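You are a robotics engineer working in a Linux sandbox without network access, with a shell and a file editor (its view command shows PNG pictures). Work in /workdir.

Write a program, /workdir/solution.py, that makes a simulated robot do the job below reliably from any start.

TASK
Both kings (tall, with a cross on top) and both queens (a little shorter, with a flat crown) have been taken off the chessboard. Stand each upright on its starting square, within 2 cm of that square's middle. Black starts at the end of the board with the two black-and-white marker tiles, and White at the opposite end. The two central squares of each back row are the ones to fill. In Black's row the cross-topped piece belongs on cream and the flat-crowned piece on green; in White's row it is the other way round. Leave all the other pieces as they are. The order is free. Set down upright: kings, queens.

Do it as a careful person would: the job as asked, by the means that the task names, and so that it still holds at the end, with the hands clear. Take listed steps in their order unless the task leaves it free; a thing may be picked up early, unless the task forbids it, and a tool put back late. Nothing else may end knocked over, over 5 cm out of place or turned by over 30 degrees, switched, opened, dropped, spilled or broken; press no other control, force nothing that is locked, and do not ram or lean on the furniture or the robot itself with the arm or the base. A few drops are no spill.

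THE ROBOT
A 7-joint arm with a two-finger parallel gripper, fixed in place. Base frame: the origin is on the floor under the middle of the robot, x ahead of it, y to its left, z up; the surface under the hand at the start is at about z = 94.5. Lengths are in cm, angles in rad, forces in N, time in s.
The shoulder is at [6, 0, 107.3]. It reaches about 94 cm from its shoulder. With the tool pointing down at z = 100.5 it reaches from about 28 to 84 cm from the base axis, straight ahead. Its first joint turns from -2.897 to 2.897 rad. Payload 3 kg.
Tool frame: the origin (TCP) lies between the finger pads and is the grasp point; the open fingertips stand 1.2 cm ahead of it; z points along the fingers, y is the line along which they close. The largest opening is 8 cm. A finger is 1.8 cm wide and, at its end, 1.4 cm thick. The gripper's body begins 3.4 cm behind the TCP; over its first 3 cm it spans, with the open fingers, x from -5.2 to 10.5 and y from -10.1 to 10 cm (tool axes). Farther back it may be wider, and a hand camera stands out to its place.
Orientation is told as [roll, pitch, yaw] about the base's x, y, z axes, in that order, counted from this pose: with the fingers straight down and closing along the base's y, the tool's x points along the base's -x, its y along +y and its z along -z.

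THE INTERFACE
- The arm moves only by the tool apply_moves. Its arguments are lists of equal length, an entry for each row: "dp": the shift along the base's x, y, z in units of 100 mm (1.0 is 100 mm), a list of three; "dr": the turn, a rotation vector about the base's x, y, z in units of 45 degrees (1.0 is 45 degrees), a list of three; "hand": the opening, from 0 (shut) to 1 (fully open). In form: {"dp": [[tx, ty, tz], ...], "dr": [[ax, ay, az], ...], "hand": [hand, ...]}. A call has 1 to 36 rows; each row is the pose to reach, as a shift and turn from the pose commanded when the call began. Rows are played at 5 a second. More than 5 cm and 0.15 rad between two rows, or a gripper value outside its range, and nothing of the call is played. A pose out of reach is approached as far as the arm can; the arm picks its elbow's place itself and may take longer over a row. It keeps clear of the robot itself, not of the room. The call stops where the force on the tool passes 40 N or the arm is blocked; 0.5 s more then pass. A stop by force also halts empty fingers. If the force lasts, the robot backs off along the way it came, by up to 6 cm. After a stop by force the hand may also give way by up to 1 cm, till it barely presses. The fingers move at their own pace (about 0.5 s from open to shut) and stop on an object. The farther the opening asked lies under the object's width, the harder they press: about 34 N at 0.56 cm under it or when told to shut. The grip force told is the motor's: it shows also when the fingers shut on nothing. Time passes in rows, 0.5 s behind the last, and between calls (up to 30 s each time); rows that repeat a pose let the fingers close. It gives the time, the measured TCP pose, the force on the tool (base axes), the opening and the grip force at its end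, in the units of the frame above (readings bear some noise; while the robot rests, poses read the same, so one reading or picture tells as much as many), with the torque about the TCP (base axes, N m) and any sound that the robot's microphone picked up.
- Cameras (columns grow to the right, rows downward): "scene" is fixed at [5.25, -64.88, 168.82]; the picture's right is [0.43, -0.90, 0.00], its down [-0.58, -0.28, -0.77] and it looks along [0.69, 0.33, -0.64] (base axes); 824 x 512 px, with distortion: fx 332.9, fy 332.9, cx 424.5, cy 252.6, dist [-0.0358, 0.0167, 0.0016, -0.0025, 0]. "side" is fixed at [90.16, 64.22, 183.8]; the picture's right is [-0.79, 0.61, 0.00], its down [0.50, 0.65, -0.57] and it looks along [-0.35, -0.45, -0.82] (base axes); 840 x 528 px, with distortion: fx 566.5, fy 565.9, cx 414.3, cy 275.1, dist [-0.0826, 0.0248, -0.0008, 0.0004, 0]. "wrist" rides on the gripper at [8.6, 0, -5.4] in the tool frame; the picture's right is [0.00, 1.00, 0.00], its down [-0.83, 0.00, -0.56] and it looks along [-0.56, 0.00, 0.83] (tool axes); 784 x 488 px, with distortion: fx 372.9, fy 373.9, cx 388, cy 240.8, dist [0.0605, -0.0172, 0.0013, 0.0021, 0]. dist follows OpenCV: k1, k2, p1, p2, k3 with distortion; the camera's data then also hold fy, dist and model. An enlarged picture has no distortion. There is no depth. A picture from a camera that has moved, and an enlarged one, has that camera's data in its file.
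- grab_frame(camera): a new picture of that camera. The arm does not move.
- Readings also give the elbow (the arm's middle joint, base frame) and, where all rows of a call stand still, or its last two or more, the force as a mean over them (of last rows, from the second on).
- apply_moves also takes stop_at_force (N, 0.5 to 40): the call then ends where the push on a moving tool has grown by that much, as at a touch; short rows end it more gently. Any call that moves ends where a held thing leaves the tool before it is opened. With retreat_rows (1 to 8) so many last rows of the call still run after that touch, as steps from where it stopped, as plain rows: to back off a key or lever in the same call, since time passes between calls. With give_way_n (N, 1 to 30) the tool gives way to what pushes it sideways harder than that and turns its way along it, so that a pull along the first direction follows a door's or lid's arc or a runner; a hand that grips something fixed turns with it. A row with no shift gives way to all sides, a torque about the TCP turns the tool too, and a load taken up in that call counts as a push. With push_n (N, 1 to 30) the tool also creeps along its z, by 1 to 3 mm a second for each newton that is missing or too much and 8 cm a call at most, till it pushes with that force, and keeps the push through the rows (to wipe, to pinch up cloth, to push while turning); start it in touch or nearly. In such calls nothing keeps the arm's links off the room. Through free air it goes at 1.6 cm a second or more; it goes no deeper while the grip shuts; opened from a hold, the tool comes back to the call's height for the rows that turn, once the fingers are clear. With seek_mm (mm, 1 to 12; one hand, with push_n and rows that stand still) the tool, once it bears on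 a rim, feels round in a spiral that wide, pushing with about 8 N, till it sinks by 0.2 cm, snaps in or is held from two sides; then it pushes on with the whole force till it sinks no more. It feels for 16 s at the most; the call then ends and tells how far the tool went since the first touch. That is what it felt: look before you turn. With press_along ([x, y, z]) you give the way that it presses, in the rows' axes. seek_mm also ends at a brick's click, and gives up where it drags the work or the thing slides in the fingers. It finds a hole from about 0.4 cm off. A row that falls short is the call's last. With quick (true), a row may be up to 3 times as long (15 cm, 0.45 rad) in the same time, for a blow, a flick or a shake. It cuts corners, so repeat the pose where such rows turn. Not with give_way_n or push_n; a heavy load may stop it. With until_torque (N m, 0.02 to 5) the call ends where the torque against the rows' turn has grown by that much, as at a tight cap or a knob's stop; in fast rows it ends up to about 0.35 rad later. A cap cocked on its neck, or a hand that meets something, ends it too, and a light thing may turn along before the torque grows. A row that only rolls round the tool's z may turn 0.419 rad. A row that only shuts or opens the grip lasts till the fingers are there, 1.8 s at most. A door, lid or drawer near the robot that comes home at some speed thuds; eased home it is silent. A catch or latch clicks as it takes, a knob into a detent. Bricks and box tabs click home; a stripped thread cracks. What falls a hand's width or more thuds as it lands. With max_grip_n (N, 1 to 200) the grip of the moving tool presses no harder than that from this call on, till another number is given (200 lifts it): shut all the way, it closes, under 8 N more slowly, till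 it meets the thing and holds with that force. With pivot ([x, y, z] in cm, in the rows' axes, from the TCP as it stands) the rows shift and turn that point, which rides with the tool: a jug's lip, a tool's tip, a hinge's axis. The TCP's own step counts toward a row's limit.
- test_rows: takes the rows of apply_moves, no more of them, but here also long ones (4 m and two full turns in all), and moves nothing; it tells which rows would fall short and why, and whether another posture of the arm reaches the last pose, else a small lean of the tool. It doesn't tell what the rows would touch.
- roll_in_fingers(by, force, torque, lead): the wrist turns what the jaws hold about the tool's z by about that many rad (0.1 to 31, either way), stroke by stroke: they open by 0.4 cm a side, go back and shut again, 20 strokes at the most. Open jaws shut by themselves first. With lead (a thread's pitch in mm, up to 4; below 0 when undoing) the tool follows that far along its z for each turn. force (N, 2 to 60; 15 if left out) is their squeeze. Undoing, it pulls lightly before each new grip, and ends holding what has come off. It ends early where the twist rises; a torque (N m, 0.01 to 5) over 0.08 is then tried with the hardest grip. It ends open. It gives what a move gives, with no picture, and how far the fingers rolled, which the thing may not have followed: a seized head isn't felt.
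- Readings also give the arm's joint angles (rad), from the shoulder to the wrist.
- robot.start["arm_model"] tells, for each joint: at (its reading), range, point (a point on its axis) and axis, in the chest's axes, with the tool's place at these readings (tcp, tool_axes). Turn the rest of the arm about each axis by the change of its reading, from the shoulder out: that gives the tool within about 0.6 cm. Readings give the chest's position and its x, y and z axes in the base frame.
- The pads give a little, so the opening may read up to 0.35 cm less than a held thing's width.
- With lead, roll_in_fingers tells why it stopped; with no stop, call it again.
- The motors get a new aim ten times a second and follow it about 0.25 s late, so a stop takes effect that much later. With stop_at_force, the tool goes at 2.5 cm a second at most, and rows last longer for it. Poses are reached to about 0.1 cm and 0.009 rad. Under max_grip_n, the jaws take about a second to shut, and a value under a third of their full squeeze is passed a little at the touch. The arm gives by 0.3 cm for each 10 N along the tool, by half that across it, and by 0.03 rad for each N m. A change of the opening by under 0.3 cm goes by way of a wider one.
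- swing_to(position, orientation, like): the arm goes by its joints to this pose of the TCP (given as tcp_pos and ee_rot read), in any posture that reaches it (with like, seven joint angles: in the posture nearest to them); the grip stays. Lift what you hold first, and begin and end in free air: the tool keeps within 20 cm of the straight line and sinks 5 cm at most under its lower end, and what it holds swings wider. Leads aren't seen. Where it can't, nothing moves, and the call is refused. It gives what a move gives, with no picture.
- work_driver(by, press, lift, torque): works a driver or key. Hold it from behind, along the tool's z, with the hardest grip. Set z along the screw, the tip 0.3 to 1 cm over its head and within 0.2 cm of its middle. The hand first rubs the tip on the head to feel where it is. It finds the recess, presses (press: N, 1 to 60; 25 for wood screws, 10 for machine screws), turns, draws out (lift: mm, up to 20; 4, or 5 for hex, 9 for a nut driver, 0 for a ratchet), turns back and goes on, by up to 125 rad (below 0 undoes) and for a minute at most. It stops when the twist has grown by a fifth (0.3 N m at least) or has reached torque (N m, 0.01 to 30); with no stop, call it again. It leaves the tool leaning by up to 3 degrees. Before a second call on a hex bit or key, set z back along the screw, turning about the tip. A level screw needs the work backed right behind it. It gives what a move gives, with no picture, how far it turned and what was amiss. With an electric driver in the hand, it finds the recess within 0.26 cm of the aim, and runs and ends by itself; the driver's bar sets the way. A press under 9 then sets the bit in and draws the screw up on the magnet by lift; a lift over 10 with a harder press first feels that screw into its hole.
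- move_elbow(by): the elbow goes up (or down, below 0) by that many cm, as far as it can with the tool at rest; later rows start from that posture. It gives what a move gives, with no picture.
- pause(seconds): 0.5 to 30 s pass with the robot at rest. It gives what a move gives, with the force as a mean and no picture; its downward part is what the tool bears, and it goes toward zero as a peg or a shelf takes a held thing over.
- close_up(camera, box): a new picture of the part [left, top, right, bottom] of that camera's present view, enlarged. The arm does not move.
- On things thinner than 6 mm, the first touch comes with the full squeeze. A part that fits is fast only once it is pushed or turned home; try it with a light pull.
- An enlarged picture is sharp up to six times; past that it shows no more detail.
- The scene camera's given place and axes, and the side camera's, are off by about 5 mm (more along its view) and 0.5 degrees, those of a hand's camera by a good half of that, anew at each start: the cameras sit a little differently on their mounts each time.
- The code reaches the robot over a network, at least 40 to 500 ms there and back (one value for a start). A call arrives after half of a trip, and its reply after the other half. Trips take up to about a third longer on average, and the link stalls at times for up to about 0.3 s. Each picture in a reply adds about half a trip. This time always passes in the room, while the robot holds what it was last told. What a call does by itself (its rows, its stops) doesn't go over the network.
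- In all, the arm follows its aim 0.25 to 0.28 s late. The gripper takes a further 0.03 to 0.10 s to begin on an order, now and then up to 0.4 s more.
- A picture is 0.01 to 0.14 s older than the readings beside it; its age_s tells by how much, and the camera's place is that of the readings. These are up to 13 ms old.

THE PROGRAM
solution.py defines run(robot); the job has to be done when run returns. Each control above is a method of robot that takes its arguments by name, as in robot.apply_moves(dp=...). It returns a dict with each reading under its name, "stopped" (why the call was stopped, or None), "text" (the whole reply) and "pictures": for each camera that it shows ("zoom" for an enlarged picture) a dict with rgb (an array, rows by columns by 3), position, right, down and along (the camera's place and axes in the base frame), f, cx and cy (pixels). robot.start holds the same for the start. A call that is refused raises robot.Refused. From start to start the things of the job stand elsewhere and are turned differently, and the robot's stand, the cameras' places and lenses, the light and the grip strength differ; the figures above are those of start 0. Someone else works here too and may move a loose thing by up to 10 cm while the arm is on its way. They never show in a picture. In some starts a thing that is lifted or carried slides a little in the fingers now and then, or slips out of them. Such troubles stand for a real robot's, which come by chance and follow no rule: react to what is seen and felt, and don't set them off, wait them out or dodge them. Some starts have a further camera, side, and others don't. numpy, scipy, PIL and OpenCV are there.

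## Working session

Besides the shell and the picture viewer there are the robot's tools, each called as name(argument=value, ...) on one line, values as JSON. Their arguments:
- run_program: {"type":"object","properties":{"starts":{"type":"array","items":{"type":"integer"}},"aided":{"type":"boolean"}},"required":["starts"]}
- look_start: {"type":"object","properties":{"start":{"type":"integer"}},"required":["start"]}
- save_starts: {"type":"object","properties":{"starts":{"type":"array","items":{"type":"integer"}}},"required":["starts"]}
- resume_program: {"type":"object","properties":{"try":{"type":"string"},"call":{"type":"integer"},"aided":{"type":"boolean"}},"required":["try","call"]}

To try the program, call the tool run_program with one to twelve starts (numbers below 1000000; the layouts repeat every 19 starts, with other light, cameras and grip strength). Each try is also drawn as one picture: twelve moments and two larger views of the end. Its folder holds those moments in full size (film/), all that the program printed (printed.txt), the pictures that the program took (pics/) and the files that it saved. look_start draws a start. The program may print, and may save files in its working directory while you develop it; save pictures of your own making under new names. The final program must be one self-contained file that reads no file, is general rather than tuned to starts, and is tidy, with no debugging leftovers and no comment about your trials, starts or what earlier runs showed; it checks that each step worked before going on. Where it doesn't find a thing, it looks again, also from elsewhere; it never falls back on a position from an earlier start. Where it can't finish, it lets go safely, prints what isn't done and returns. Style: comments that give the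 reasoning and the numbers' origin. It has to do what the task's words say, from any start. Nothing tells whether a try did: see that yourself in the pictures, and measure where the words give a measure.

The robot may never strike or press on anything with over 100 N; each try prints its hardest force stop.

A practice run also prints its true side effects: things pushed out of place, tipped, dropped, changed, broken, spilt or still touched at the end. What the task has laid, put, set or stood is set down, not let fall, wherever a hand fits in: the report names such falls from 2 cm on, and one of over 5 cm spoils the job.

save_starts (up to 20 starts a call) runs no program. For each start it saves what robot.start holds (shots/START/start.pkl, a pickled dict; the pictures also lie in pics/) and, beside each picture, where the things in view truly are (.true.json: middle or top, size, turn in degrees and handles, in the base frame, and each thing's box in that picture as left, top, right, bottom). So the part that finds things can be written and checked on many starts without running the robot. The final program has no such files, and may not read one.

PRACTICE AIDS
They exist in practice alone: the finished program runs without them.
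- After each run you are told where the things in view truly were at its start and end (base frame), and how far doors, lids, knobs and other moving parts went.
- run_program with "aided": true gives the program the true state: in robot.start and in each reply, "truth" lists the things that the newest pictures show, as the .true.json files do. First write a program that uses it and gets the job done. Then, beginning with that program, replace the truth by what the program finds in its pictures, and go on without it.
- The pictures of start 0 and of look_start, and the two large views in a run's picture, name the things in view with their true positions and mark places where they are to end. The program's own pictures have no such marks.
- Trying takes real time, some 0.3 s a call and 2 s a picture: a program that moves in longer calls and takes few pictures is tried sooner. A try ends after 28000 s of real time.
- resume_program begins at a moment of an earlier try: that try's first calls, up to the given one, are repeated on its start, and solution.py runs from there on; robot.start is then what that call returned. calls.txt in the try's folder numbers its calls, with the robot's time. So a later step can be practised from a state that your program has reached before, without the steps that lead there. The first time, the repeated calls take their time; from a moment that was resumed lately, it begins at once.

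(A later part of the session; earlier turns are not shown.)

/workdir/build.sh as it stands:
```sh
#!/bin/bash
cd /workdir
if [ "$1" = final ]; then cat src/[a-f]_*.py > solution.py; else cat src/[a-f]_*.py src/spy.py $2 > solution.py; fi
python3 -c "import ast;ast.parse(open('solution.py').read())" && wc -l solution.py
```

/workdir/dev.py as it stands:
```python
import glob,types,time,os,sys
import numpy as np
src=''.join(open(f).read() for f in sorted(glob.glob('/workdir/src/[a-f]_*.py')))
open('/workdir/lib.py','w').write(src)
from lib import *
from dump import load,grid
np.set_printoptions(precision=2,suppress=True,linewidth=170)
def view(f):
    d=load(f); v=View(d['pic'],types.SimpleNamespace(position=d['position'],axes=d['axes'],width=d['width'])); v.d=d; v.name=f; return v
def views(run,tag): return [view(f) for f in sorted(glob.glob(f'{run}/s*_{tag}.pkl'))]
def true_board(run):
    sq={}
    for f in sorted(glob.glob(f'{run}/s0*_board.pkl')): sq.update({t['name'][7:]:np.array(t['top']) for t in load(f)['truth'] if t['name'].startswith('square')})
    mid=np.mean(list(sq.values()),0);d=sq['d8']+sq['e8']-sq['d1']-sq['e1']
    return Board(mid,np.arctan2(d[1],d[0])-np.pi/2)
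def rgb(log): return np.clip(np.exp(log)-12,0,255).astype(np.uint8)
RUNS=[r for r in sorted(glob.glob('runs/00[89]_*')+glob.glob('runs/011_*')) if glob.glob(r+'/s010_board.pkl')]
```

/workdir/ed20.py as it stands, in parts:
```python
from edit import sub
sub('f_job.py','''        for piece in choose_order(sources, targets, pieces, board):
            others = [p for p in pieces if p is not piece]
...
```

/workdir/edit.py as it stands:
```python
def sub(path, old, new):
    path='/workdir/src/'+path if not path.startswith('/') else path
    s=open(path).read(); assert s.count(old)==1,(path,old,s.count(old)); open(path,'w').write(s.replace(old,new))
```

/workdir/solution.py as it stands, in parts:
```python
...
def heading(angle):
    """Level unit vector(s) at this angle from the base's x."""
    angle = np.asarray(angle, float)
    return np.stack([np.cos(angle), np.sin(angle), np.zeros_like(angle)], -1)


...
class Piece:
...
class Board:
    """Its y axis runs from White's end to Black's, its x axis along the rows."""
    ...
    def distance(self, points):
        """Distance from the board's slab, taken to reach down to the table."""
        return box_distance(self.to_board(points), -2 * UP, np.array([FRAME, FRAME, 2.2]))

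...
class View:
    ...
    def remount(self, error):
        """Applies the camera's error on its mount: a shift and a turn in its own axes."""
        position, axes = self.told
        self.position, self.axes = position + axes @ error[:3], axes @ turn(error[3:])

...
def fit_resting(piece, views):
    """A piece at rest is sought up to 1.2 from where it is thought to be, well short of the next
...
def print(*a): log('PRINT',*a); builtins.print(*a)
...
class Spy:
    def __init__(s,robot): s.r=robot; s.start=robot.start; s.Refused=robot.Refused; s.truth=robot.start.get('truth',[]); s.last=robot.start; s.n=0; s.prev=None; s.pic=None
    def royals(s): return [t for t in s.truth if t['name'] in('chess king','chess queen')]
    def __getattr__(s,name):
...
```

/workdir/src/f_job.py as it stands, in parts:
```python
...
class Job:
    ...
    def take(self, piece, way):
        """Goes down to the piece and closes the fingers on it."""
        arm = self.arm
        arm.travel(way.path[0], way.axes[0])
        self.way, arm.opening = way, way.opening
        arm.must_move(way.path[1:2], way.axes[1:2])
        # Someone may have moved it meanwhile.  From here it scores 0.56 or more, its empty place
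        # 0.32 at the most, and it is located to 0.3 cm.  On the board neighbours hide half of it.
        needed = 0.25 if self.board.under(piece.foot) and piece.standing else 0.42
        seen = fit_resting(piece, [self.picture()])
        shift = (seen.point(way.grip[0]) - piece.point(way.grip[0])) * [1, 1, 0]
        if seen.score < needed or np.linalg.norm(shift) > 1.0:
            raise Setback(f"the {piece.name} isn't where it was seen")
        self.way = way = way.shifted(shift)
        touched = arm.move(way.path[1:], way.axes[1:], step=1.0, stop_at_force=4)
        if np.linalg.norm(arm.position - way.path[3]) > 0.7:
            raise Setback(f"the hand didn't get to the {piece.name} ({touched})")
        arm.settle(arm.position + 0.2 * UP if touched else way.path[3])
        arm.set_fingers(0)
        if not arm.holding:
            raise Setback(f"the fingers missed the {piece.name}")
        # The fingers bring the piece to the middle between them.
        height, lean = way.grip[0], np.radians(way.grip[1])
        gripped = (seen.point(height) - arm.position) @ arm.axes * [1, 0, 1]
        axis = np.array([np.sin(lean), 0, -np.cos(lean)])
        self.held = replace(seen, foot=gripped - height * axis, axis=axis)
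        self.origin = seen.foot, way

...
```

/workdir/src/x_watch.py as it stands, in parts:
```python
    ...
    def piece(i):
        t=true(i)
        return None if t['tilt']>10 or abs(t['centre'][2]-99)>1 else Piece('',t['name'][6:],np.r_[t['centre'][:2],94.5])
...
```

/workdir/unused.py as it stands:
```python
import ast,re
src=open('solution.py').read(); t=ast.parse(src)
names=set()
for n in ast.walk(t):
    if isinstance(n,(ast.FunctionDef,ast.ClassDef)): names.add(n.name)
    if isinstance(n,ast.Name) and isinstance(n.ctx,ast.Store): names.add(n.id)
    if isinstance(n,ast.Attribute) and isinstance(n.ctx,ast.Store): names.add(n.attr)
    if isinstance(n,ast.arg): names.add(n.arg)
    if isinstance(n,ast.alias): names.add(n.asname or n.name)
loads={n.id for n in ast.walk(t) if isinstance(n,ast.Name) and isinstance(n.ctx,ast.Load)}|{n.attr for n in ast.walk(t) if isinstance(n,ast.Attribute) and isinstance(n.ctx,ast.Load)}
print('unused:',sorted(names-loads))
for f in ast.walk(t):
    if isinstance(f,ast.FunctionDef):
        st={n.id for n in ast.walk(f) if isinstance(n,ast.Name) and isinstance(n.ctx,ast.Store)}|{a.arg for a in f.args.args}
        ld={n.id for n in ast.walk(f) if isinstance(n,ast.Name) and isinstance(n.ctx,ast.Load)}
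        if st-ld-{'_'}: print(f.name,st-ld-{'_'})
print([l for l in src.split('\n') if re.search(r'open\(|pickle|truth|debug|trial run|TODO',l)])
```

```bash
cd /workdir && cat > t45.py <<'E'
from dev import *
pos=[];neg=[]
for f in sorted(glob.glob('runs/054_*/s*_near.pkl')):
    v=view(f); v.remount(v.d['mount']); b=Board(**v.d['board'])
    T=[t for t in v.d['truth'] if t['name'] in('chess king','chess queen')]
    t=min(T,key=lambda t:np.linalg.norm(np.array(t['centre'])-v.d['position']))
    p=Piece('',t['name'][6:],np.r_[t['centre'][:2],b.table_z]); s=fit_resting(p,[v])
    pos.append((s.score,np.linalg.norm(s.foot-p.foot)))
    for a in (0,1.6,3.1,4.7):
        q=replace(p,foot=p.foot+5*heading(a))
        if b.distance(q.foot)>2 and all(np.linalg.norm(np.array(u['centre'][:2])-q.foot[:2])>4 for u in T): neg.append(fit_resting(q,[v]).score)
pos=np.array(pos); print(len(pos),np.percentile(pos[:,0],[0,3,10,50]),np.percentile(pos[:,1],[50,90,100]),len(neg),np.percentile(neg,[50,90,99,100]))
E
python3 t45.py; ./build.sh final; python3 unused.py; awk 'length>100' solution.py; diff bak/final_048.py solution.py
```

```text
70 [0.46 0.67 0.73 0.81] [0.08 0.18 0.27] 273 [0.08 0.19 0.26 0.27]
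1538 solution.py
unused: ['_', '__init__', 'run']
[]
325,328c325,330
<     Its length goes from 0 in grain (slopes of 0.01) to 1 on a clear edge (0.1)."""
<     down, right = np.gradient(cv2.GaussianBlur(log, (0, 0), 1.0), axis=(0, 1))
<     doubled = np.dstack([(right ** 2 - down ** 2).mean(-1), (2 * right * down).mean(-1)])
<     return doubled / ((right ** 2 + down ** 2).mean(-1, keepdims=True) + 0.03 ** 2)
---
>     Its length goes from 0 in grain (slopes of 0.01) to 1 on a clear edge (0.1).  Slopes are pooled
>     over a pixel or so, since on a dark table a black piece's edge is just a thin bright line."""
>     down, right = np.gradient(cv2.GaussianBlur(log, (0, 0), 0.7), axis=(0, 1))
>     products = right ** 2 - down ** 2, 2 * right * down, right ** 2 + down ** 2
>     pooled = cv2.GaussianBlur(np.dstack([p.mean(-1) for p in products]), (0, 0), 0.8)
>     return pooled[..., :2] / (pooled[..., 2:] + 0.03 ** 2)
1281,1282c1283,1284
<         0.54 or more.  Seams and grooves stay under 0.45 upright; lying they may get to 0.56 in
<         one view, but seldom pass 0.5 in two."""
---
>         0.6 or more, and 0.48 when black on dark.  Taken for a standing piece, seams and grooves
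>         get to 0.42 in one view and 0.31 in two; for a lying one, to 0.6 and seldom over 0.5."""
1291c1293
<         if piece.score < (0.5 if piece.standing else 0.52 if len(views) > 1 else 0.6):
---
>         if piece.score < (0.42 if piece.standing else 0.52) + 0.08 * (len(views) < 2):
1296c1298,1299
<         if not rival or (piece.score > rival.score and not self.at_home(rival)):
---
>         better = rival and (not piece.doubtful, piece.score) > (not rival.doubtful, rival.score)
>         if not rival or (better and not self.at_home(rival)):
1467a1471
>         waiting = None
1474c1478,1485
<             if plan:
---
>             if not plan:
>                 continue
>             # A piece that would have to be lifted over others for its new grip lets those of the
>             # other colour go first, if they are easy to take.  That may clear the way for a hop.
>             goal, take, put = plan
>             if piece.standing and put and not board.under(goal.foot):
>                 waiting = waiting or (piece, *plan)
>             elif not waiting or (piece.colour != waiting[0].colour and take.worth > 1):
1476c1487
<         return None
---
>         return waiting
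```

```bash
cd /workdir && cat > ed21.py <<'E'
from edit import sub
sub('f_job.py','From here it scores 0.56 or more, its empty place','From here it scores 0.46 or more, its empty place')
sub('f_job.py','and piece.standing else 0.42\n','and piece.standing else 0.38\n')
E
python3 ed21.py && ./build.sh final && awk 'length>100' solution.py; grep -c "development harness" solution.py; cp solution.py bak/final_055.py; cp -r src bak/src_055; python3 -c "print([(n,n%19) for n in range(700017,700036)])"
```

```text
1538 solution.py
0
[(700017, 0), (700018, 1), (700019, 2), (700020, 3), (700021, 4), (700022, 5), (700023, 6), (700024, 7), (700025, 8), (700026, 9), (700027, 10), (700028, 11), (700029, 12), (700030, 13), (700031, 14), (700032, 15), (700033, 16), (700034, 17), (700035, 18)]
```

run_program(starts=[700017,700018,700019,700020,700021,700022,700023,700024,700025,700026])

```text
start 700017: the program ran to its end; ended at 313 s after 143 calls; force stops 0; side effects: none; picture: runs/055_start700017/film.png
truly, at the start (base frame, cm): chess king middle [65.0, 1.5, 99.3], turned 122.0 degrees; square e8 top [63.9, 52.1, 98.1], turned 1.0 degrees; chess queen middle [85.9, -6.6, 98.8], turned -3.0 degrees; square d8 top [60.0, 52.0, 98.1], turned 1.0 degrees; chess king middle [43.5, 1.6, 99.3], turned 5.0 degrees; square e1 top [64.4, 24.6, 98.1], turned 1.0 degrees; chess queen middle [53.9, -0.5, 98.8], turned 154.0 degrees; square d1 top [60.5, 24.5, 98.1], turned 1.0 degrees; chess rook middle [48.7, 24.3, 101.7], turned -118.0 degrees; chess knight middle [52.4, 24.5, 101.9], turned 150.0 degrees; chess pawn middle [48.6, 28.4, 101.1], turned -74.0 degrees; chess pawn middle [52.7, 28.3, 101.1], turned -176.0 degrees; chess bishop middle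 [56.7, 24.5, 102.0], turned -179.0 degrees; chess pawn middle [56.5, 28.4, 101.1], turned -2.0 degrees; chess pawn middle [60.4, 36.4, 101.1], turned -26.0 degrees; chess pawn middle [56.3, 40.3, 101.1], turned -27.0 degrees
truly, at the end (base frame, cm): chess king middle [64.0, 51.6, 102.9], turned -152.0 degrees; square e8 top [63.9, 52.1, 98.1], turned 1.0 degrees; chess queen middle [60.3, 51.8, 102.4], turned 128.0 degrees; square d8 top [60.0, 52.0, 98.1], turned 1.0 degrees; chess king middle [64.3, 24.8, 102.9], turned -35.0 degrees; square e1 top [64.4, 24.6, 98.1], turned 1.0 degrees; chess queen middle [60.4, 24.8, 102.4], turned 120.0 degrees; square d1 top [60.5, 24.5, 98.1], turned 1.0 degrees; chess knight middle [52.4, 24.5, 101.9], turned 150.0 degrees; chess bishop middle [56.7, 24.5, 102.0], turned -179.0 degrees; chess rook middle [48.7, 24.3, 101.7], turned -118.0 degrees; chess pawn middle [56.5, 28.4, 101.1], turned -2.0 degrees; chess pawn middle [52.7, 28.3, 101.1], turned -176.0 degrees; chess pawn middle [48.6, 28.4, 101.1], turned -74.0 degrees; chess bishop middle [68.3, 24.7, 102.0], turned 81.0 degrees; chess pawn middle [68.4, 28.6, 101.1], turned -169.0 degrees
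truly, parts that move: clock start key slides from 0 (shut) to 2 (open) mm: -0 at the start, -0 to -0 on the way, -0 at the end; clock reset key slides from 0 (shut) to 2 (open) mm: -0 at the start, -0 to -0 on the way, -0 at the end; top drawer slides from 0 (shut) to 300 (open) mm: 0 at the start, 0 to 0 on the way, 0 at the end; clock lever turns from -4 (shut) to 4 (open) degrees: -3.5 at the start, -3.5 to -3.5 on the way, -3.5 at the end

start 700018: the program ran to its end; ended at 387 s after 165 calls; force stops 0; side effects: none; picture: runs/055_start700018/film.png
truly, at the start (base frame, cm): chess king middle [96.2, -7.1, 99.3], turned 94.0 degrees; square e8 top [55.6, 52.8, 98.1], turned 1.0 degrees; chess queen middle [79.3, -0.8, 98.8], turned 68.0 degrees; square d8 top [51.7, 52.7, 98.1], turned 1.0 degrees; chess king middle [68.4, 1.8, 99.3], turned 110.0 degrees; square e1 top [56.1, 25.3, 98.1], turned 1.0 degrees; chess queen middle [32.9, -6.2, 98.8], turned 88.0 degrees; square d1 top [52.2, 25.2, 98.1], turned 1.0 degrees
truly, at the end (base frame, cm): chess king middle [55.6, 52.6, 102.9], turned -170.0 degrees; square e8 top [55.6, 52.8, 98.1], turned 1.0 degrees; chess queen middle [51.9, 52.6, 102.4], turned -167.0 degrees; square d8 top [51.7, 52.7, 98.1], turned 1.0 degrees; chess king middle [56.0, 25.5, 102.9], turned 75.0 degrees; square e1 top [56.1, 25.3, 98.1], turned 1.0 degrees; chess queen middle [52.1, 25.4, 102.4], turned 49.0 degrees; square d1 top [52.2, 25.2, 98.1], turned 1.0 degrees; chess pawn middle [48.0, 41.0, 101.1], turned -27.0 degrees; chess pawn middle [51.9, 44.9, 101.1], turned -158.0 degrees; chess knight middle [44.1, 52.4, 101.9], turned -50.0 degrees; chess pawn middle [44.2, 48.6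, 101.1], turned -156.0 degrees; chess bishop middle [47.8, 52.7, 102.0], turned -37.0 degrees; chess pawn middle [52.1, 37.1, 101.1], turned -26.0 degrees; chess pawn middle [40.0, 48.5, 101.1], turned -16.0 degrees; chess pawn middle [55.6, 48.7, 101.1], turned -87.0 degrees
truly, parts that move: clock start key slides from 0 (shut) to 2 (open) mm: -0 at the start, -0 to -0 on the way, -0 at the end; clock lever turns from -4 (shut) to 4 (open) degrees: -3.5 at the start, -3.5 to -3.5 on the way, -3.5 at the end; clock reset key slides from 0 (shut) to 2 (open) mm: -0 at the start, -0 to -0 on the way, -0 at the end

start 700019: the program ran to its end; ended at 428 s after 171 calls; force stops 0; side effects: none; picture: runs/055_start700019/film.png
truly, at the start (base frame, cm): chess king middle [99.6, 3.6, 99.3], turned -89.0 degrees; square e8 top [49.3, 42.8, 98.1], turned 1.0 degrees; chess queen middle [92.5, 4.5, 98.8], turned -35.0 degrees; square d8 top [45.4, 42.7, 98.1], turned 1.0 degrees; chess king middle [59.0, -21.8, 99.3], turned -81.0 degrees; square e1 top [49.8, 15.3, 98.1], turned 1.0 degrees; chess queen middle [61.6, -16.1, 98.8], turned -173.0 degrees; square d1 top [45.9, 15.2, 98.1], turned 1.0 degrees; chess bishop middle [42.1, 15.2, 102.0], turned -179.0 degrees; chess bishop middle [53.7, 15.4, 102.0], turned 81.0 degrees; chess knight middle [37.8, 15.2, 101.9], turned 150.0 degrees; chess rook middle [34.1, 15.0, 101.7], turned -118.0 degrees; chess rook middle [61.4, 15.5, 101.7], turned -70.0 degrees; chess pawn middle [41.9, 19.1, 101.1], turned -2.0 degrees; chess pawn middle [53.8, 19.3, 101.1], turned -169.0 degrees; chess pawn middle [38.1, 19.0, 101.1], turned -176.0 degrees
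truly, at the end (base frame, cm): chess king middle [49.4, 42.7, 102.9], turned 1.0 degrees; square e8 top [49.3, 42.8, 98.1], turned 1.0 degrees; chess queen middle [45.7, 42.6, 102.4], turned 90.0 degrees; square d8 top [45.4, 42.7, 98.1], turned 1.0 degrees; chess king middle [49.6, 15.6, 102.9], turned -99.0 degrees; square e1 top [49.8, 15.3, 98.1], turned 1.0 degrees; chess queen middle [45.7, 15.6, 102.4], turned 149.0 degrees; square d1 top [45.9, 15.2, 98.1], turned 1.0 degrees; chess pawn middle [41.7, 31.0, 101.1], turned -27.0 degrees; chess pawn middle [45.6, 34.9, 101.1], turned -158.0 degrees; chess knight middle [37.8, 42.4, 101.9], turned -50.0 degrees; chess pawn middle [37.9, 38.6, 101.1], turned -156.0 degrees; chess bishop middle [41.5, 42.7, 102.0], turned -37.0 degrees; chess pawn middle [33.7, 38.5, 101.1], turned -16.0 degrees; chess pawn middle [45.8, 27.1, 101.1], turned -26.0 degrees; chess pawn middle [49.3, 38.7, 101.1], turned -87.0 degrees
truly, parts that move: top drawer slides from 0 (shut) to 300 (open) mm: 0 at the start, 0 to 0 on the way, 0 at the end; clock lever turns from -4 (shut) to 4 (open) degrees: -3.5 at the start, -3.5 to -3.5 on the way, -3.5 at the end; clock start key slides from 0 (shut) to 2 (open) mm: -0 at the start, -0 to -0 on the way, -0 at the end; clock reset key slides from 0 (shut) to 2 (open) mm: -0 at the start, -0 to -0 on the way, -0 at the end; middle drawer slides from 0 (shut) to 300 (open) mm: 0 at the start, 0 to 0 on the way, 0 at the end

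start 700020: the program ran to its end; ended at 301 s after 131 calls; force stops 0; side effects: none; picture: runs/055_start700020/film.png
truly, at the start (base frame, cm): chess king middle [75.5, -7.0, 99.3], turned 91.0 degrees; square e8 top [50.1, 47.8, 98.1], turned 1.0 degrees; chess queen middle [67.8, -17.1, 98.8], turned 123.0 degrees; square d8 top [46.2, 47.7, 98.1], turned 1.0 degrees; chess king middle [65.8, 4.2, 99.3], turned -89.0 degrees; square e1 top [50.6, 20.3, 98.1], turned 1.0 degrees; chess queen middle [35.3, -14.7, 98.8], turned -142.0 degrees; square d1 top [46.7, 20.2, 98.1], turned 1.0 degrees; chess bishop middle [42.9, 20.2, 102.0], turned -179.0 degrees; chess bishop middle [54.5, 20.4, 102.0], turned 81.0 degrees; chess knight middle [38.6, 20.2, 101.9], turned 150.0 degrees; chess rook middle [34.9, 20.0, 101.7], turned -118.0 degrees; chess rook middle [62.2, 20.5, 101.7], turned -70.0 degrees; chess pawn middle [42.7, 24.1, 101.1], turned -2.0 degrees; chess pawn middle [54.6, 24.3, 101.1], turned -169.0 degrees; chess pawn middle [38.9, 24.0, 101.1], turned -176.0 degrees
truly, at the end (base frame, cm): chess king middle [50.2, 47.4, 102.9], turned -171.0 degrees; square e8 top [50.1, 47.8, 98.1], turned 1.0 degrees; chess queen middle [46.5, 47.5, 102.4], turned -97.0 degrees; square d8 top [46.2, 47.7, 98.1], turned 1.0 degrees; chess king middle [50.7, 20.4, 102.9], turned -158.0 degrees; square e1 top [50.6, 20.3, 98.1], turned 1.0 degrees; chess queen middle [46.6, 20.4, 102.4], turned -164.0 degrees; square d1 top [46.7, 20.2, 98.1], turned 1.0 degrees; chess knight middle [38.6, 20.2, 101.9], turned 150.0 degrees; chess rook middle [34.9, 20.0, 101.7], turned -118.0 degrees; chess bishop middle [42.9, 20.2, 102.0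], turned -179.0 degrees; chess pawn middle [38.9, 24.0, 101.1], turned -176.0 degrees; chess pawn middle [34.8, 24.1, 101.1], turned -74.0 degrees; chess pawn middle [42.7, 24.1, 101.1], turned -2.0 degrees; chess bishop middle [54.5, 20.4, 102.0], turned 81.0 degrees; chess pawn middle [54.6, 24.3, 101.1], turned -169.0 degrees
truly, parts that move: top drawer slides from 0 (shut) to 300 (open) mm: 0 at the start, 0 to 0 on the way, 0 at the end; middle drawer slides from 0 (shut) to 300 (open) mm: 0 at the start, 0 to 0 on the way, 0 at the end; clock lever turns from -4 (shut) to 4 (open) degrees: -3.5 at the start, -3.5 to -3.5 on the way, -3.5 at the end

start 700021: the program ran to its end; ended at 367 s after 169 calls; force stops 0; side effects: none; picture: runs/055_start700021/film.png
truly, at the start (base frame, cm): chess king middle [65.9, -59.0, 99.3], turned 161.0 degrees; square e8 top [80.3, -19.8, 98.1], turned -44.0 degrees; chess queen middle [61.3, -68.9, 98.8], turned 48.0 degrees; square d8 top [77.5, -17.1, 98.1], turned -44.0 degrees; chess king middle [32.5, -27.3, 99.3], turned 130.0 degrees; square e1 top [61.2, -39.6, 98.1], turned -44.0 degrees; chess queen middle [15.3, -32.0, 98.8], turned -67.0 degrees; square d1 top [58.4, -36.9, 98.1], turned -44.0 degrees; chess pawn middle [66.3, -11.8, 101.1], turned -61.0 degrees; chess pawn middle [52.7, -25.8, 101.1], turned -119.0 degrees; chess rook middle [69.0, -8.8, 101.7], turned 45.0 degrees; chess rook middle [50.0, -28.7, 101.7], turned -163.0 degrees; chess pawn middle [69.3, -14.6, 101.1], turned 159.0 degrees; chess pawn middle [55.6, -28.7, 101.1], turned 139.0 degrees; chess knight middle [71.9, -11.9, 101.9], turned -95.0 degrees; chess knight middle [52.6, -31.2,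 101.9], turned 105.0 degrees
truly, at the end (base frame, cm): chess king middle [80.3, -20.2, 102.9], turned -104.0 degrees; square e8 top [80.3, -19.8, 98.1], turned -44.0 degrees; chess queen middle [77.5, -17.5, 102.4], turned -170.0 degrees; square d8 top [77.5, -17.1, 98.1], turned -44.0 degrees; chess king middle [61.3, -39.4, 102.9], turned 96.0 degrees; square e1 top [61.2, -39.6, 98.1], turned -44.0 degrees; chess queen middle [58.5, -36.6, 102.4], turned -88.0 degrees; square d1 top [58.4, -36.9, 98.1], turned -44.0 degrees; chess knight middle [52.6, -31.2, 101.9], turned 105.0 degrees; chess rook middle [50.0, -28.7, 101.7], turned -163.0 degrees; chess bishop middle [55.7, -34.2, 102.0], turned 136.0 degrees; chess pawn middle [55.6, -28.7, 101.1], turned 139.0 degrees; chess pawn middle [52.7, -25.8, 101.1], turned -119.0 degrees; chess pawn middle [58.4, -31.3, 101.1], turned -47.0 degrees; chess bishop middle [64.1, -42.3, 102.0], turned 36.0 degrees; chess pawn middle [66.9, -39.6, 101.1], turned 146.0 degrees
truly, parts that move: clock lever turns from -4 (shut) to 4 (open) degrees: -3.5 at the start, -3.5 to -3.5 on the way, -3.5 at the end; clock start key slides from 0 (shut) to 2 (open) mm: -0 at the start, -0 to -0 on the way, -0 at the end; clock reset key slides from 0 (shut) to 2 (open) mm: -0 at the start, -0 to -0 on the way, -0 at the end

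start 700022: the program ran to its end; ended at 338 s after 160 calls; force stops 0; side effects: none; picture: runs/055_start700022/film.png
truly, at the start (base frame, cm): chess king middle [57.1, -63.8, 99.3], turned 147.0 degrees; square e8 top [81.5, -14.0, 98.1], turned -44.0 degrees; chess queen middle [68.7, -54.3, 98.8], turned 59.0 degrees; square d8 top [78.7, -11.3, 98.1], turned -44.0 degrees; chess king middle [24.2, -36.9, 99.3], turned -65.0 degrees; square e1 top [62.4, -33.7, 98.1], turned -44.0 degrees; chess queen middle [29.8, -28.9, 98.8], turned -137.0 degrees; square d1 top [59.6, -31.0, 98.1], turned -44.0 degrees; chess rook middle [51.2, -22.9, 101.7], turned -163.0 degrees; chess knight middle [53.8, -25.3, 101.9], turned 105.0 degrees; top drawer middle [21.6, -47.9, 80.8], slid to 0.0 (shut 0.0, open 30.0); chess pawn middle [53.9, -19.9, 101.1], turned -119.0 degrees; chess bishop middle [56.9, -28.3, 102.0], turned 136.0 degrees
truly, at the end (base frame, cm): chess king middle [81.4, -14.2, 102.9], turned -113.0 degrees; square e8 top [81.5, -14.0, 98.1], turned -44.0 degrees; chess queen middle [78.8, -11.5, 102.4], turned 153.0 degrees; square d8 top [78.7, -11.3, 98.1], turned -44.0 degrees; chess king middle [62.6, -33.6, 102.9], turned -92.0 degrees; square e1 top [62.4, -33.7, 98.1], turned -44.0 degrees; chess queen middle [59.7, -30.9, 102.4], turned 169.0 degrees; square d1 top [59.6, -31.0, 98.1], turned -44.0 degrees; chess knight middle [53.8, -25.3, 101.9], turned 105.0 degrees; chess bishop middle [56.9, -28.3, 102.0], turned 136.0 degrees; chess rook middle [51.2, -22.9, 101.7], turned -163.0 degrees; chess pawn middle [59.6, -25.5, 101.1], turned -47.0 degrees; chess pawn middle [56.8, -22.8, 101.1], turned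 139.0 degrees; chess bishop middle [65.3, -36.4, 102.0], turned 36.0 degrees; chess pawn middle [53.9, -19.9, 101.1], turned -119.0 degrees; chess pawn middle [68.1, -33.7, 101.1], turned 146.0 degrees
truly, parts that move: top drawer slides from 0 (shut) to 300 (open) mm: 0 at the start, 0 to 0 on the way, 0 at the end; clock lever turns from -4 (shut) to 4 (open) degrees: -3.5 at the start, -3.5 to -3.5 on the way, -3.5 at the end; clock start key slides from 0 (shut) to 2 (open) mm: -0 at the start, -0 to -0 on the way, -0 at the end; clock reset key slides from 0 (shut) to 2 (open) mm: -0 at the start, -0 to -0 on the way, -0 at the end

start 700023: the program ran to its end; ended at 410 s after 183 calls; force stops 0; side effects: none; picture: runs/055_start700023/film.png
truly, at the start (base frame, cm): chess king middle [85.8, -2.9, 99.3], turned 93.0 degrees; square e8 top [61.5, 37.8, 98.1], turned 1.0 degrees; chess queen middle [91.5, -3.8, 98.8], turned -90.0 degrees; square d8 top [57.6, 37.7, 98.1], turned 1.0 degrees; chess king middle [82.0, -10.2, 99.3], turned 141.0 degrees; square e1 top [62.0, 10.3, 98.1], turned 1.0 degrees; chess queen middle [55.0, -5.0, 98.8], turned 0.0 degrees; square d1 top [58.1, 10.2, 98.1], turned 1.0 degrees; chess rook middle [46.3, 10.0, 101.7], turned -118.0 degrees; chess knight middle [50.0, 10.2, 101.9], turned 150.0 degrees; chess bishop middle [54.3, 10.2, 102.0], turned -179.0 degrees; chess pawn middle [46.2, 14.1, 101.1], turned -74.0 degrees; chess pawn middle [50.3, 14.0, 101.1], turned -176.0 degrees; chess pawn middle [54.1, 14.1, 101.1], turned -2.0 degrees; chess bishop middle [65.9, 10.4, 102.0], turned 81.0 degrees; chess pawn middle [66.0, 14.3, 101.1], turned -169.0 degrees
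truly, at the end (base frame, cm): chess king middle [61.6, 37.6, 102.9], turned -167.0 degrees; square e8 top [61.5, 37.8, 98.1], turned 1.0 degrees; chess queen middle [57.8, 37.6, 102.4], turned 93.0 degrees; square d8 top [57.6, 37.7, 98.1], turned 1.0 degrees; chess king middle [61.9, 10.5, 102.9], turned 42.0 degrees; square e1 top [62.0, 10.3, 98.1], turned 1.0 degrees; chess queen middle [58.1, 10.4, 102.4], turned -58.0 degrees; square d1 top [58.1, 10.2, 98.1], turned 1.0 degrees; chess knight middle [50.0, 37.4, 101.9], turned -50.0 degrees; chess pawn middle [50.1, 33.6, 101.1], turned -156.0 degrees; chess bishop middle [53.7, 37.7, 102.0], turned -37.0 degrees; chess pawn middle [53.9, 26.0, 101.1], turned -27.0 degrees; chess pawn middle [57.8, 29.9, 101.1], turned -158.0 degrees; chess rook middle [45.7, 37.5, 101.7], turned 90.0 degrees; chess pawn middle [45.9, 33.5, 101.1], turned -16.0 degrees; chess pawn middle [61.5, 33.7, 101.1], turned -87.0 degrees
truly, parts that move: clock start key slides from 0 (shut) to 2 (open) mm: -0 at the start, -0 to -0 on the way, -0 at the end; clock lever turns from -4 (shut) to 4 (open) degrees: -3.5 at the start, -3.5 to -3.5 on the way, -3.5 at the end; clock reset key slides from 0 (shut) to 2 (open) mm: -0 at the start, -0 to -0 on the way, -0 at the end

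start 700024: the program ran to its end; ended at 378 s after 170 calls; force stops 0; side effects: none; picture: runs/055_start700024/film.png
truly, at the start (base frame, cm): chess king middle [97.0, -2.3, 99.3], turned -60.0 degrees; square e8 top [54.5, 52.8, 98.1], turned 1.0 degrees; chess queen middle [74.0, 10.0, 98.8], turned 0.0 degrees; square d8 top [50.6, 52.7, 98.1], turned 1.0 degrees; chess king middle [41.4, 1.8, 99.3], turned -99.0 degrees; square e1 top [55.0, 25.3, 98.1], turned 1.0 degrees; chess queen middle [28.0, 12.3, 98.8], turned -106.0 degrees; square d1 top [51.1, 25.2, 98.1], turned 1.0 degrees; chess knight middle [43.0, 25.2, 101.9], turned 150.0 degrees; chess bishop middle [47.3, 25.2, 102.0], turned -179.0 degrees; chess rook middle [39.3, 25.0, 101.7], turned -118.0 degrees; chess bishop middle [58.9, 25.4, 102.0], turned 81.0 degrees; chess pawn middle [47.1, 29.1, 101.1], turned -2.0 degrees; chess pawn middle [43.3, 29.0, 101.1], turned -176.0 degrees; chess pawn middle [39.2, 29.1, 101.1], turned -74.0 degrees; chess rook middle [66.6, 25.5, 101.7], turned -70.0 degrees
truly, at the end (base frame, cm): chess king middle [54.6, 52.6, 102.9], turned 31.0 degrees; square e8 top [54.5, 52.8, 98.1], turned 1.0 degrees; chess queen middle [50.6, 52.6, 102.4], turned 116.0 degrees; square d8 top [50.6, 52.7, 98.1], turned 1.0 degrees; chess king middle [54.9, 25.5, 102.9], turned -149.0 degrees; square e1 top [55.0, 25.3, 98.1], turned 1.0 degrees; chess queen middle [51.1, 25.6, 102.4], turned -154.0 degrees; square d1 top [51.1, 25.2, 98.1], turned 1.0 degrees; chess knight middle [43.0, 25.2, 101.9], turned 150.0 degrees; chess bishop middle [47.3, 25.2, 102.0], turned -179.0 degrees; chess rook middle [39.3, 25.0, 101.7],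 turned -118.0 degrees; chess pawn middle [43.3, 29.0, 101.1], turned -176.0 degrees; chess pawn middle [47.1, 29.1, 101.1], turned -2.0 degrees; chess pawn middle [39.2, 29.1, 101.1], turned -74.0 degrees; chess bishop middle [58.9, 25.4, 102.0], turned 81.0 degrees; chess pawn middle [59.0, 29.3, 101.1], turned -169.0 degrees
truly, parts that move: clock start key slides from 0 (shut) to 2 (open) mm: -0 at the start, -0 to -0 on the way, -0 at the end; clock reset key slides from 0 (shut) to 2 (open) mm: -0 at the start, -0 to -0 on the way, -0 at the end; clock lever turns from -4 (shut) to 4 (open) degrees: -3.5 at the start, -3.5 to -3.5 on the way, -3.5 at the end

start 700025: the program ran to its end; ended at 401 s after 160 calls; force stops 0; side effects: none; picture: runs/055_start700025/film.png
truly, at the start (base frame, cm): chess king middle [61.3, -60.3, 99.3], turned 56.0 degrees; square e8 top [75.1, -7.5, 98.1], turned -44.0 degrees; chess queen middle [70.9, -61.1, 98.8], turned 131.0 degrees; square d8 top [72.3, -4.8, 98.1], turned -44.0 degrees; chess king middle [52.2, -52.9, 99.3], turned 144.0 degrees; square e1 top [56.0, -27.3, 98.1], turned -44.0 degrees; chess queen middle [24.0, -48.4, 98.8], turned -28.0 degrees; square d1 top [53.2, -24.6, 98.1], turned -44.0 degrees; chess knight middle [47.4, -18.9, 101.9], turned 105.0 degrees; chess rook middle [44.7, -16.4, 101.7], turned -163.0 degrees; chess bishop middle [50.5, -21.9, 102.0], turned 136.0 degrees; chess pawn middle [50.4, -16.4, 101.1], turned 139.0 degrees; chess pawn middle [53.2, -19.0, 101.1], turned -47.0 degrees; chess pawn middle [47.5, -13.5, 101.1], turned -119.0 degrees; chess bishop middle [58.8, -30.0, 102.0], turned 36.0 degrees; chess pawn middle [61.7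, -27.3, 101.1], turned 146.0 degrees
truly, at the end (base frame, cm): chess king middle [74.9, -7.8, 102.9], turned 64.0 degrees; square e8 top [75.1, -7.5, 98.1], turned -44.0 degrees; chess queen middle [72.1, -5.1, 102.4], turned -79.0 degrees; square d8 top [72.3, -4.8, 98.1], turned -44.0 degrees; chess king middle [56.0, -27.1, 102.9], turned 108.0 degrees; square e1 top [56.0, -27.3, 98.1], turned -44.0 degrees; chess queen middle [53.2, -24.3, 102.4], turned -44.0 degrees; square d1 top [53.2, -24.6, 98.1], turned -44.0 degrees; chess knight middle [47.4, -18.9, 101.9], turned 105.0 degrees; chess rook middle [44.7, -16.4, 101.7], turned -163.0 degrees; chess bishop middle [50.5, -21.9, 102.0], turned 136.0 degrees; chess pawn middle [50.4, -16.4, 101.1], turned 139.0 degrees; chess pawn middle [47.5, -13.5, 101.1], turned -119.0 degrees; chess pawn middle [53.2, -19.0, 101.1], turned -47.0 degrees; chess bishop middle [58.8, -30.0, 102.0], turned 36.0 degrees; chess pawn middle [61.5, -16.1, 101.1], turned -71.0 degrees
truly, parts that move: clock start key slides from 0 (shut) to 2 (open) mm: -0 at the start, -0 to -0 on the way, -0 at the end; clock lever turns from -4 (shut) to 4 (open) degrees: -3.5 at the start, -3.5 to -3.5 on the way, -3.5 at the end; clock reset key slides from 0 (shut) to 2 (open) mm: -0 at the start, -0 to -0 on the way, -0 at the end; top drawer slides from 0 (shut) to 300 (open) mm: 0 at the start, 0 to 0 on the way, 0 at the end; middle drawer slides from 0 (shut) to 300 (open) mm: 0 at the start, 0 to 0 on the way, 0 at the end

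start 700026: the program ran to its end; ended at 325 s after 150 calls; force stops 0; side effects: none; picture: runs/055_start700026/film.png
truly, at the start (base frame, cm): chess king middle [91.1, -9.4, 99.3], turned -177.0 degrees; square e8 top [52.8, 42.8, 98.1], turned 1.0 degrees; chess queen middle [52.4, -6.7, 98.8], turned 157.0 degrees; square d8 top [48.9, 42.7, 98.1], turned 1.0 degrees; chess king middle [55.7, 2.8, 99.3], turned 95.0 degrees; square e1 top [53.3, 15.3, 98.1], turned 1.0 degrees; chess queen middle [59.2, -2.8, 98.8], turned -66.0 degrees; square d1 top [49.4, 15.2, 98.1], turned 1.0 degrees; chess knight middle [41.3, 15.2, 101.9], turned 150.0 degrees; chess bishop middle [45.6, 15.2, 102.0], turned -179.0 degrees; chess rook middle [37.6, 15.0, 101.7], turned -118.0 degrees; chess bishop middle [57.2, 15.4, 102.0], turned 81.0 degrees; chess pawn middle [45.4, 19.1, 101.1], turned -2.0 degrees; chess pawn middle [41.6, 19.0, 101.1], turned -176.0 degrees; chess rook middle [64.9, 15.5, 101.7], turned -70.0 degrees
truly, at the end (base frame, cm): chess king middle [52.6, 42.7, 102.9], turned -73.0 degrees; square e8 top [52.8, 42.8, 98.1], turned 1.0 degrees; chess queen middle [49.1, 42.6, 102.4], turned -66.0 degrees; square d8 top [48.9, 42.7, 98.1], turned 1.0 degrees; chess king middle [53.1, 15.5, 102.9], turned 20.0 degrees; square e1 top [53.3, 15.3, 98.1], turned 1.0 degrees; chess queen middle [49.4, 15.4, 102.4], turned -44.0 degrees; square d1 top [49.4, 15.2, 98.1], turned 1.0 degrees; chess knight middle [41.3, 15.2, 101.9], turned 150.0 degrees; chess bishop middle [45.6, 15.2, 102.0], turned -179.0 degrees; chess rook middle [37.6, 15.0, 101.7], turned -118.0 degrees; chess pawn middle [41.6, 19.0, 101.1],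 turned -176.0 degrees; chess pawn middle [45.4, 19.1, 101.1], turned -2.0 degrees; chess pawn middle [37.5, 19.1, 101.1], turned -74.0 degrees; chess bishop middle [57.2, 15.4, 102.0], turned 81.0 degrees; chess pawn middle [57.3, 19.3, 101.1], turned -169.0 degrees
truly, parts that move: clock lever turns from -4 (shut) to 4 (open) degrees: -3.5 at the start, -3.5 to -3.5 on the way, -3.5 at the end; clock start key slides from 0 (shut) to 2 (open) mm: -0 at the start, -0 to -0 on the way, -0 at the end; clock reset key slides from 0 (shut) to 2 (open) mm: -0 at the start, -0 to -0 on the way, -0 at the end
```

```bash
cd /workdir && cmp solution.py bak/final_055.py && echo same && wc -l solution.py && ls runs | tail -12
```

```text
same
1538 solution.py
054_start600056
054_start96070
055_start700017
055_start700018
055_start700019
055_start700020
055_start700021
055_start700022
055_start700023
055_start700024
055_start700025
055_start700026
```

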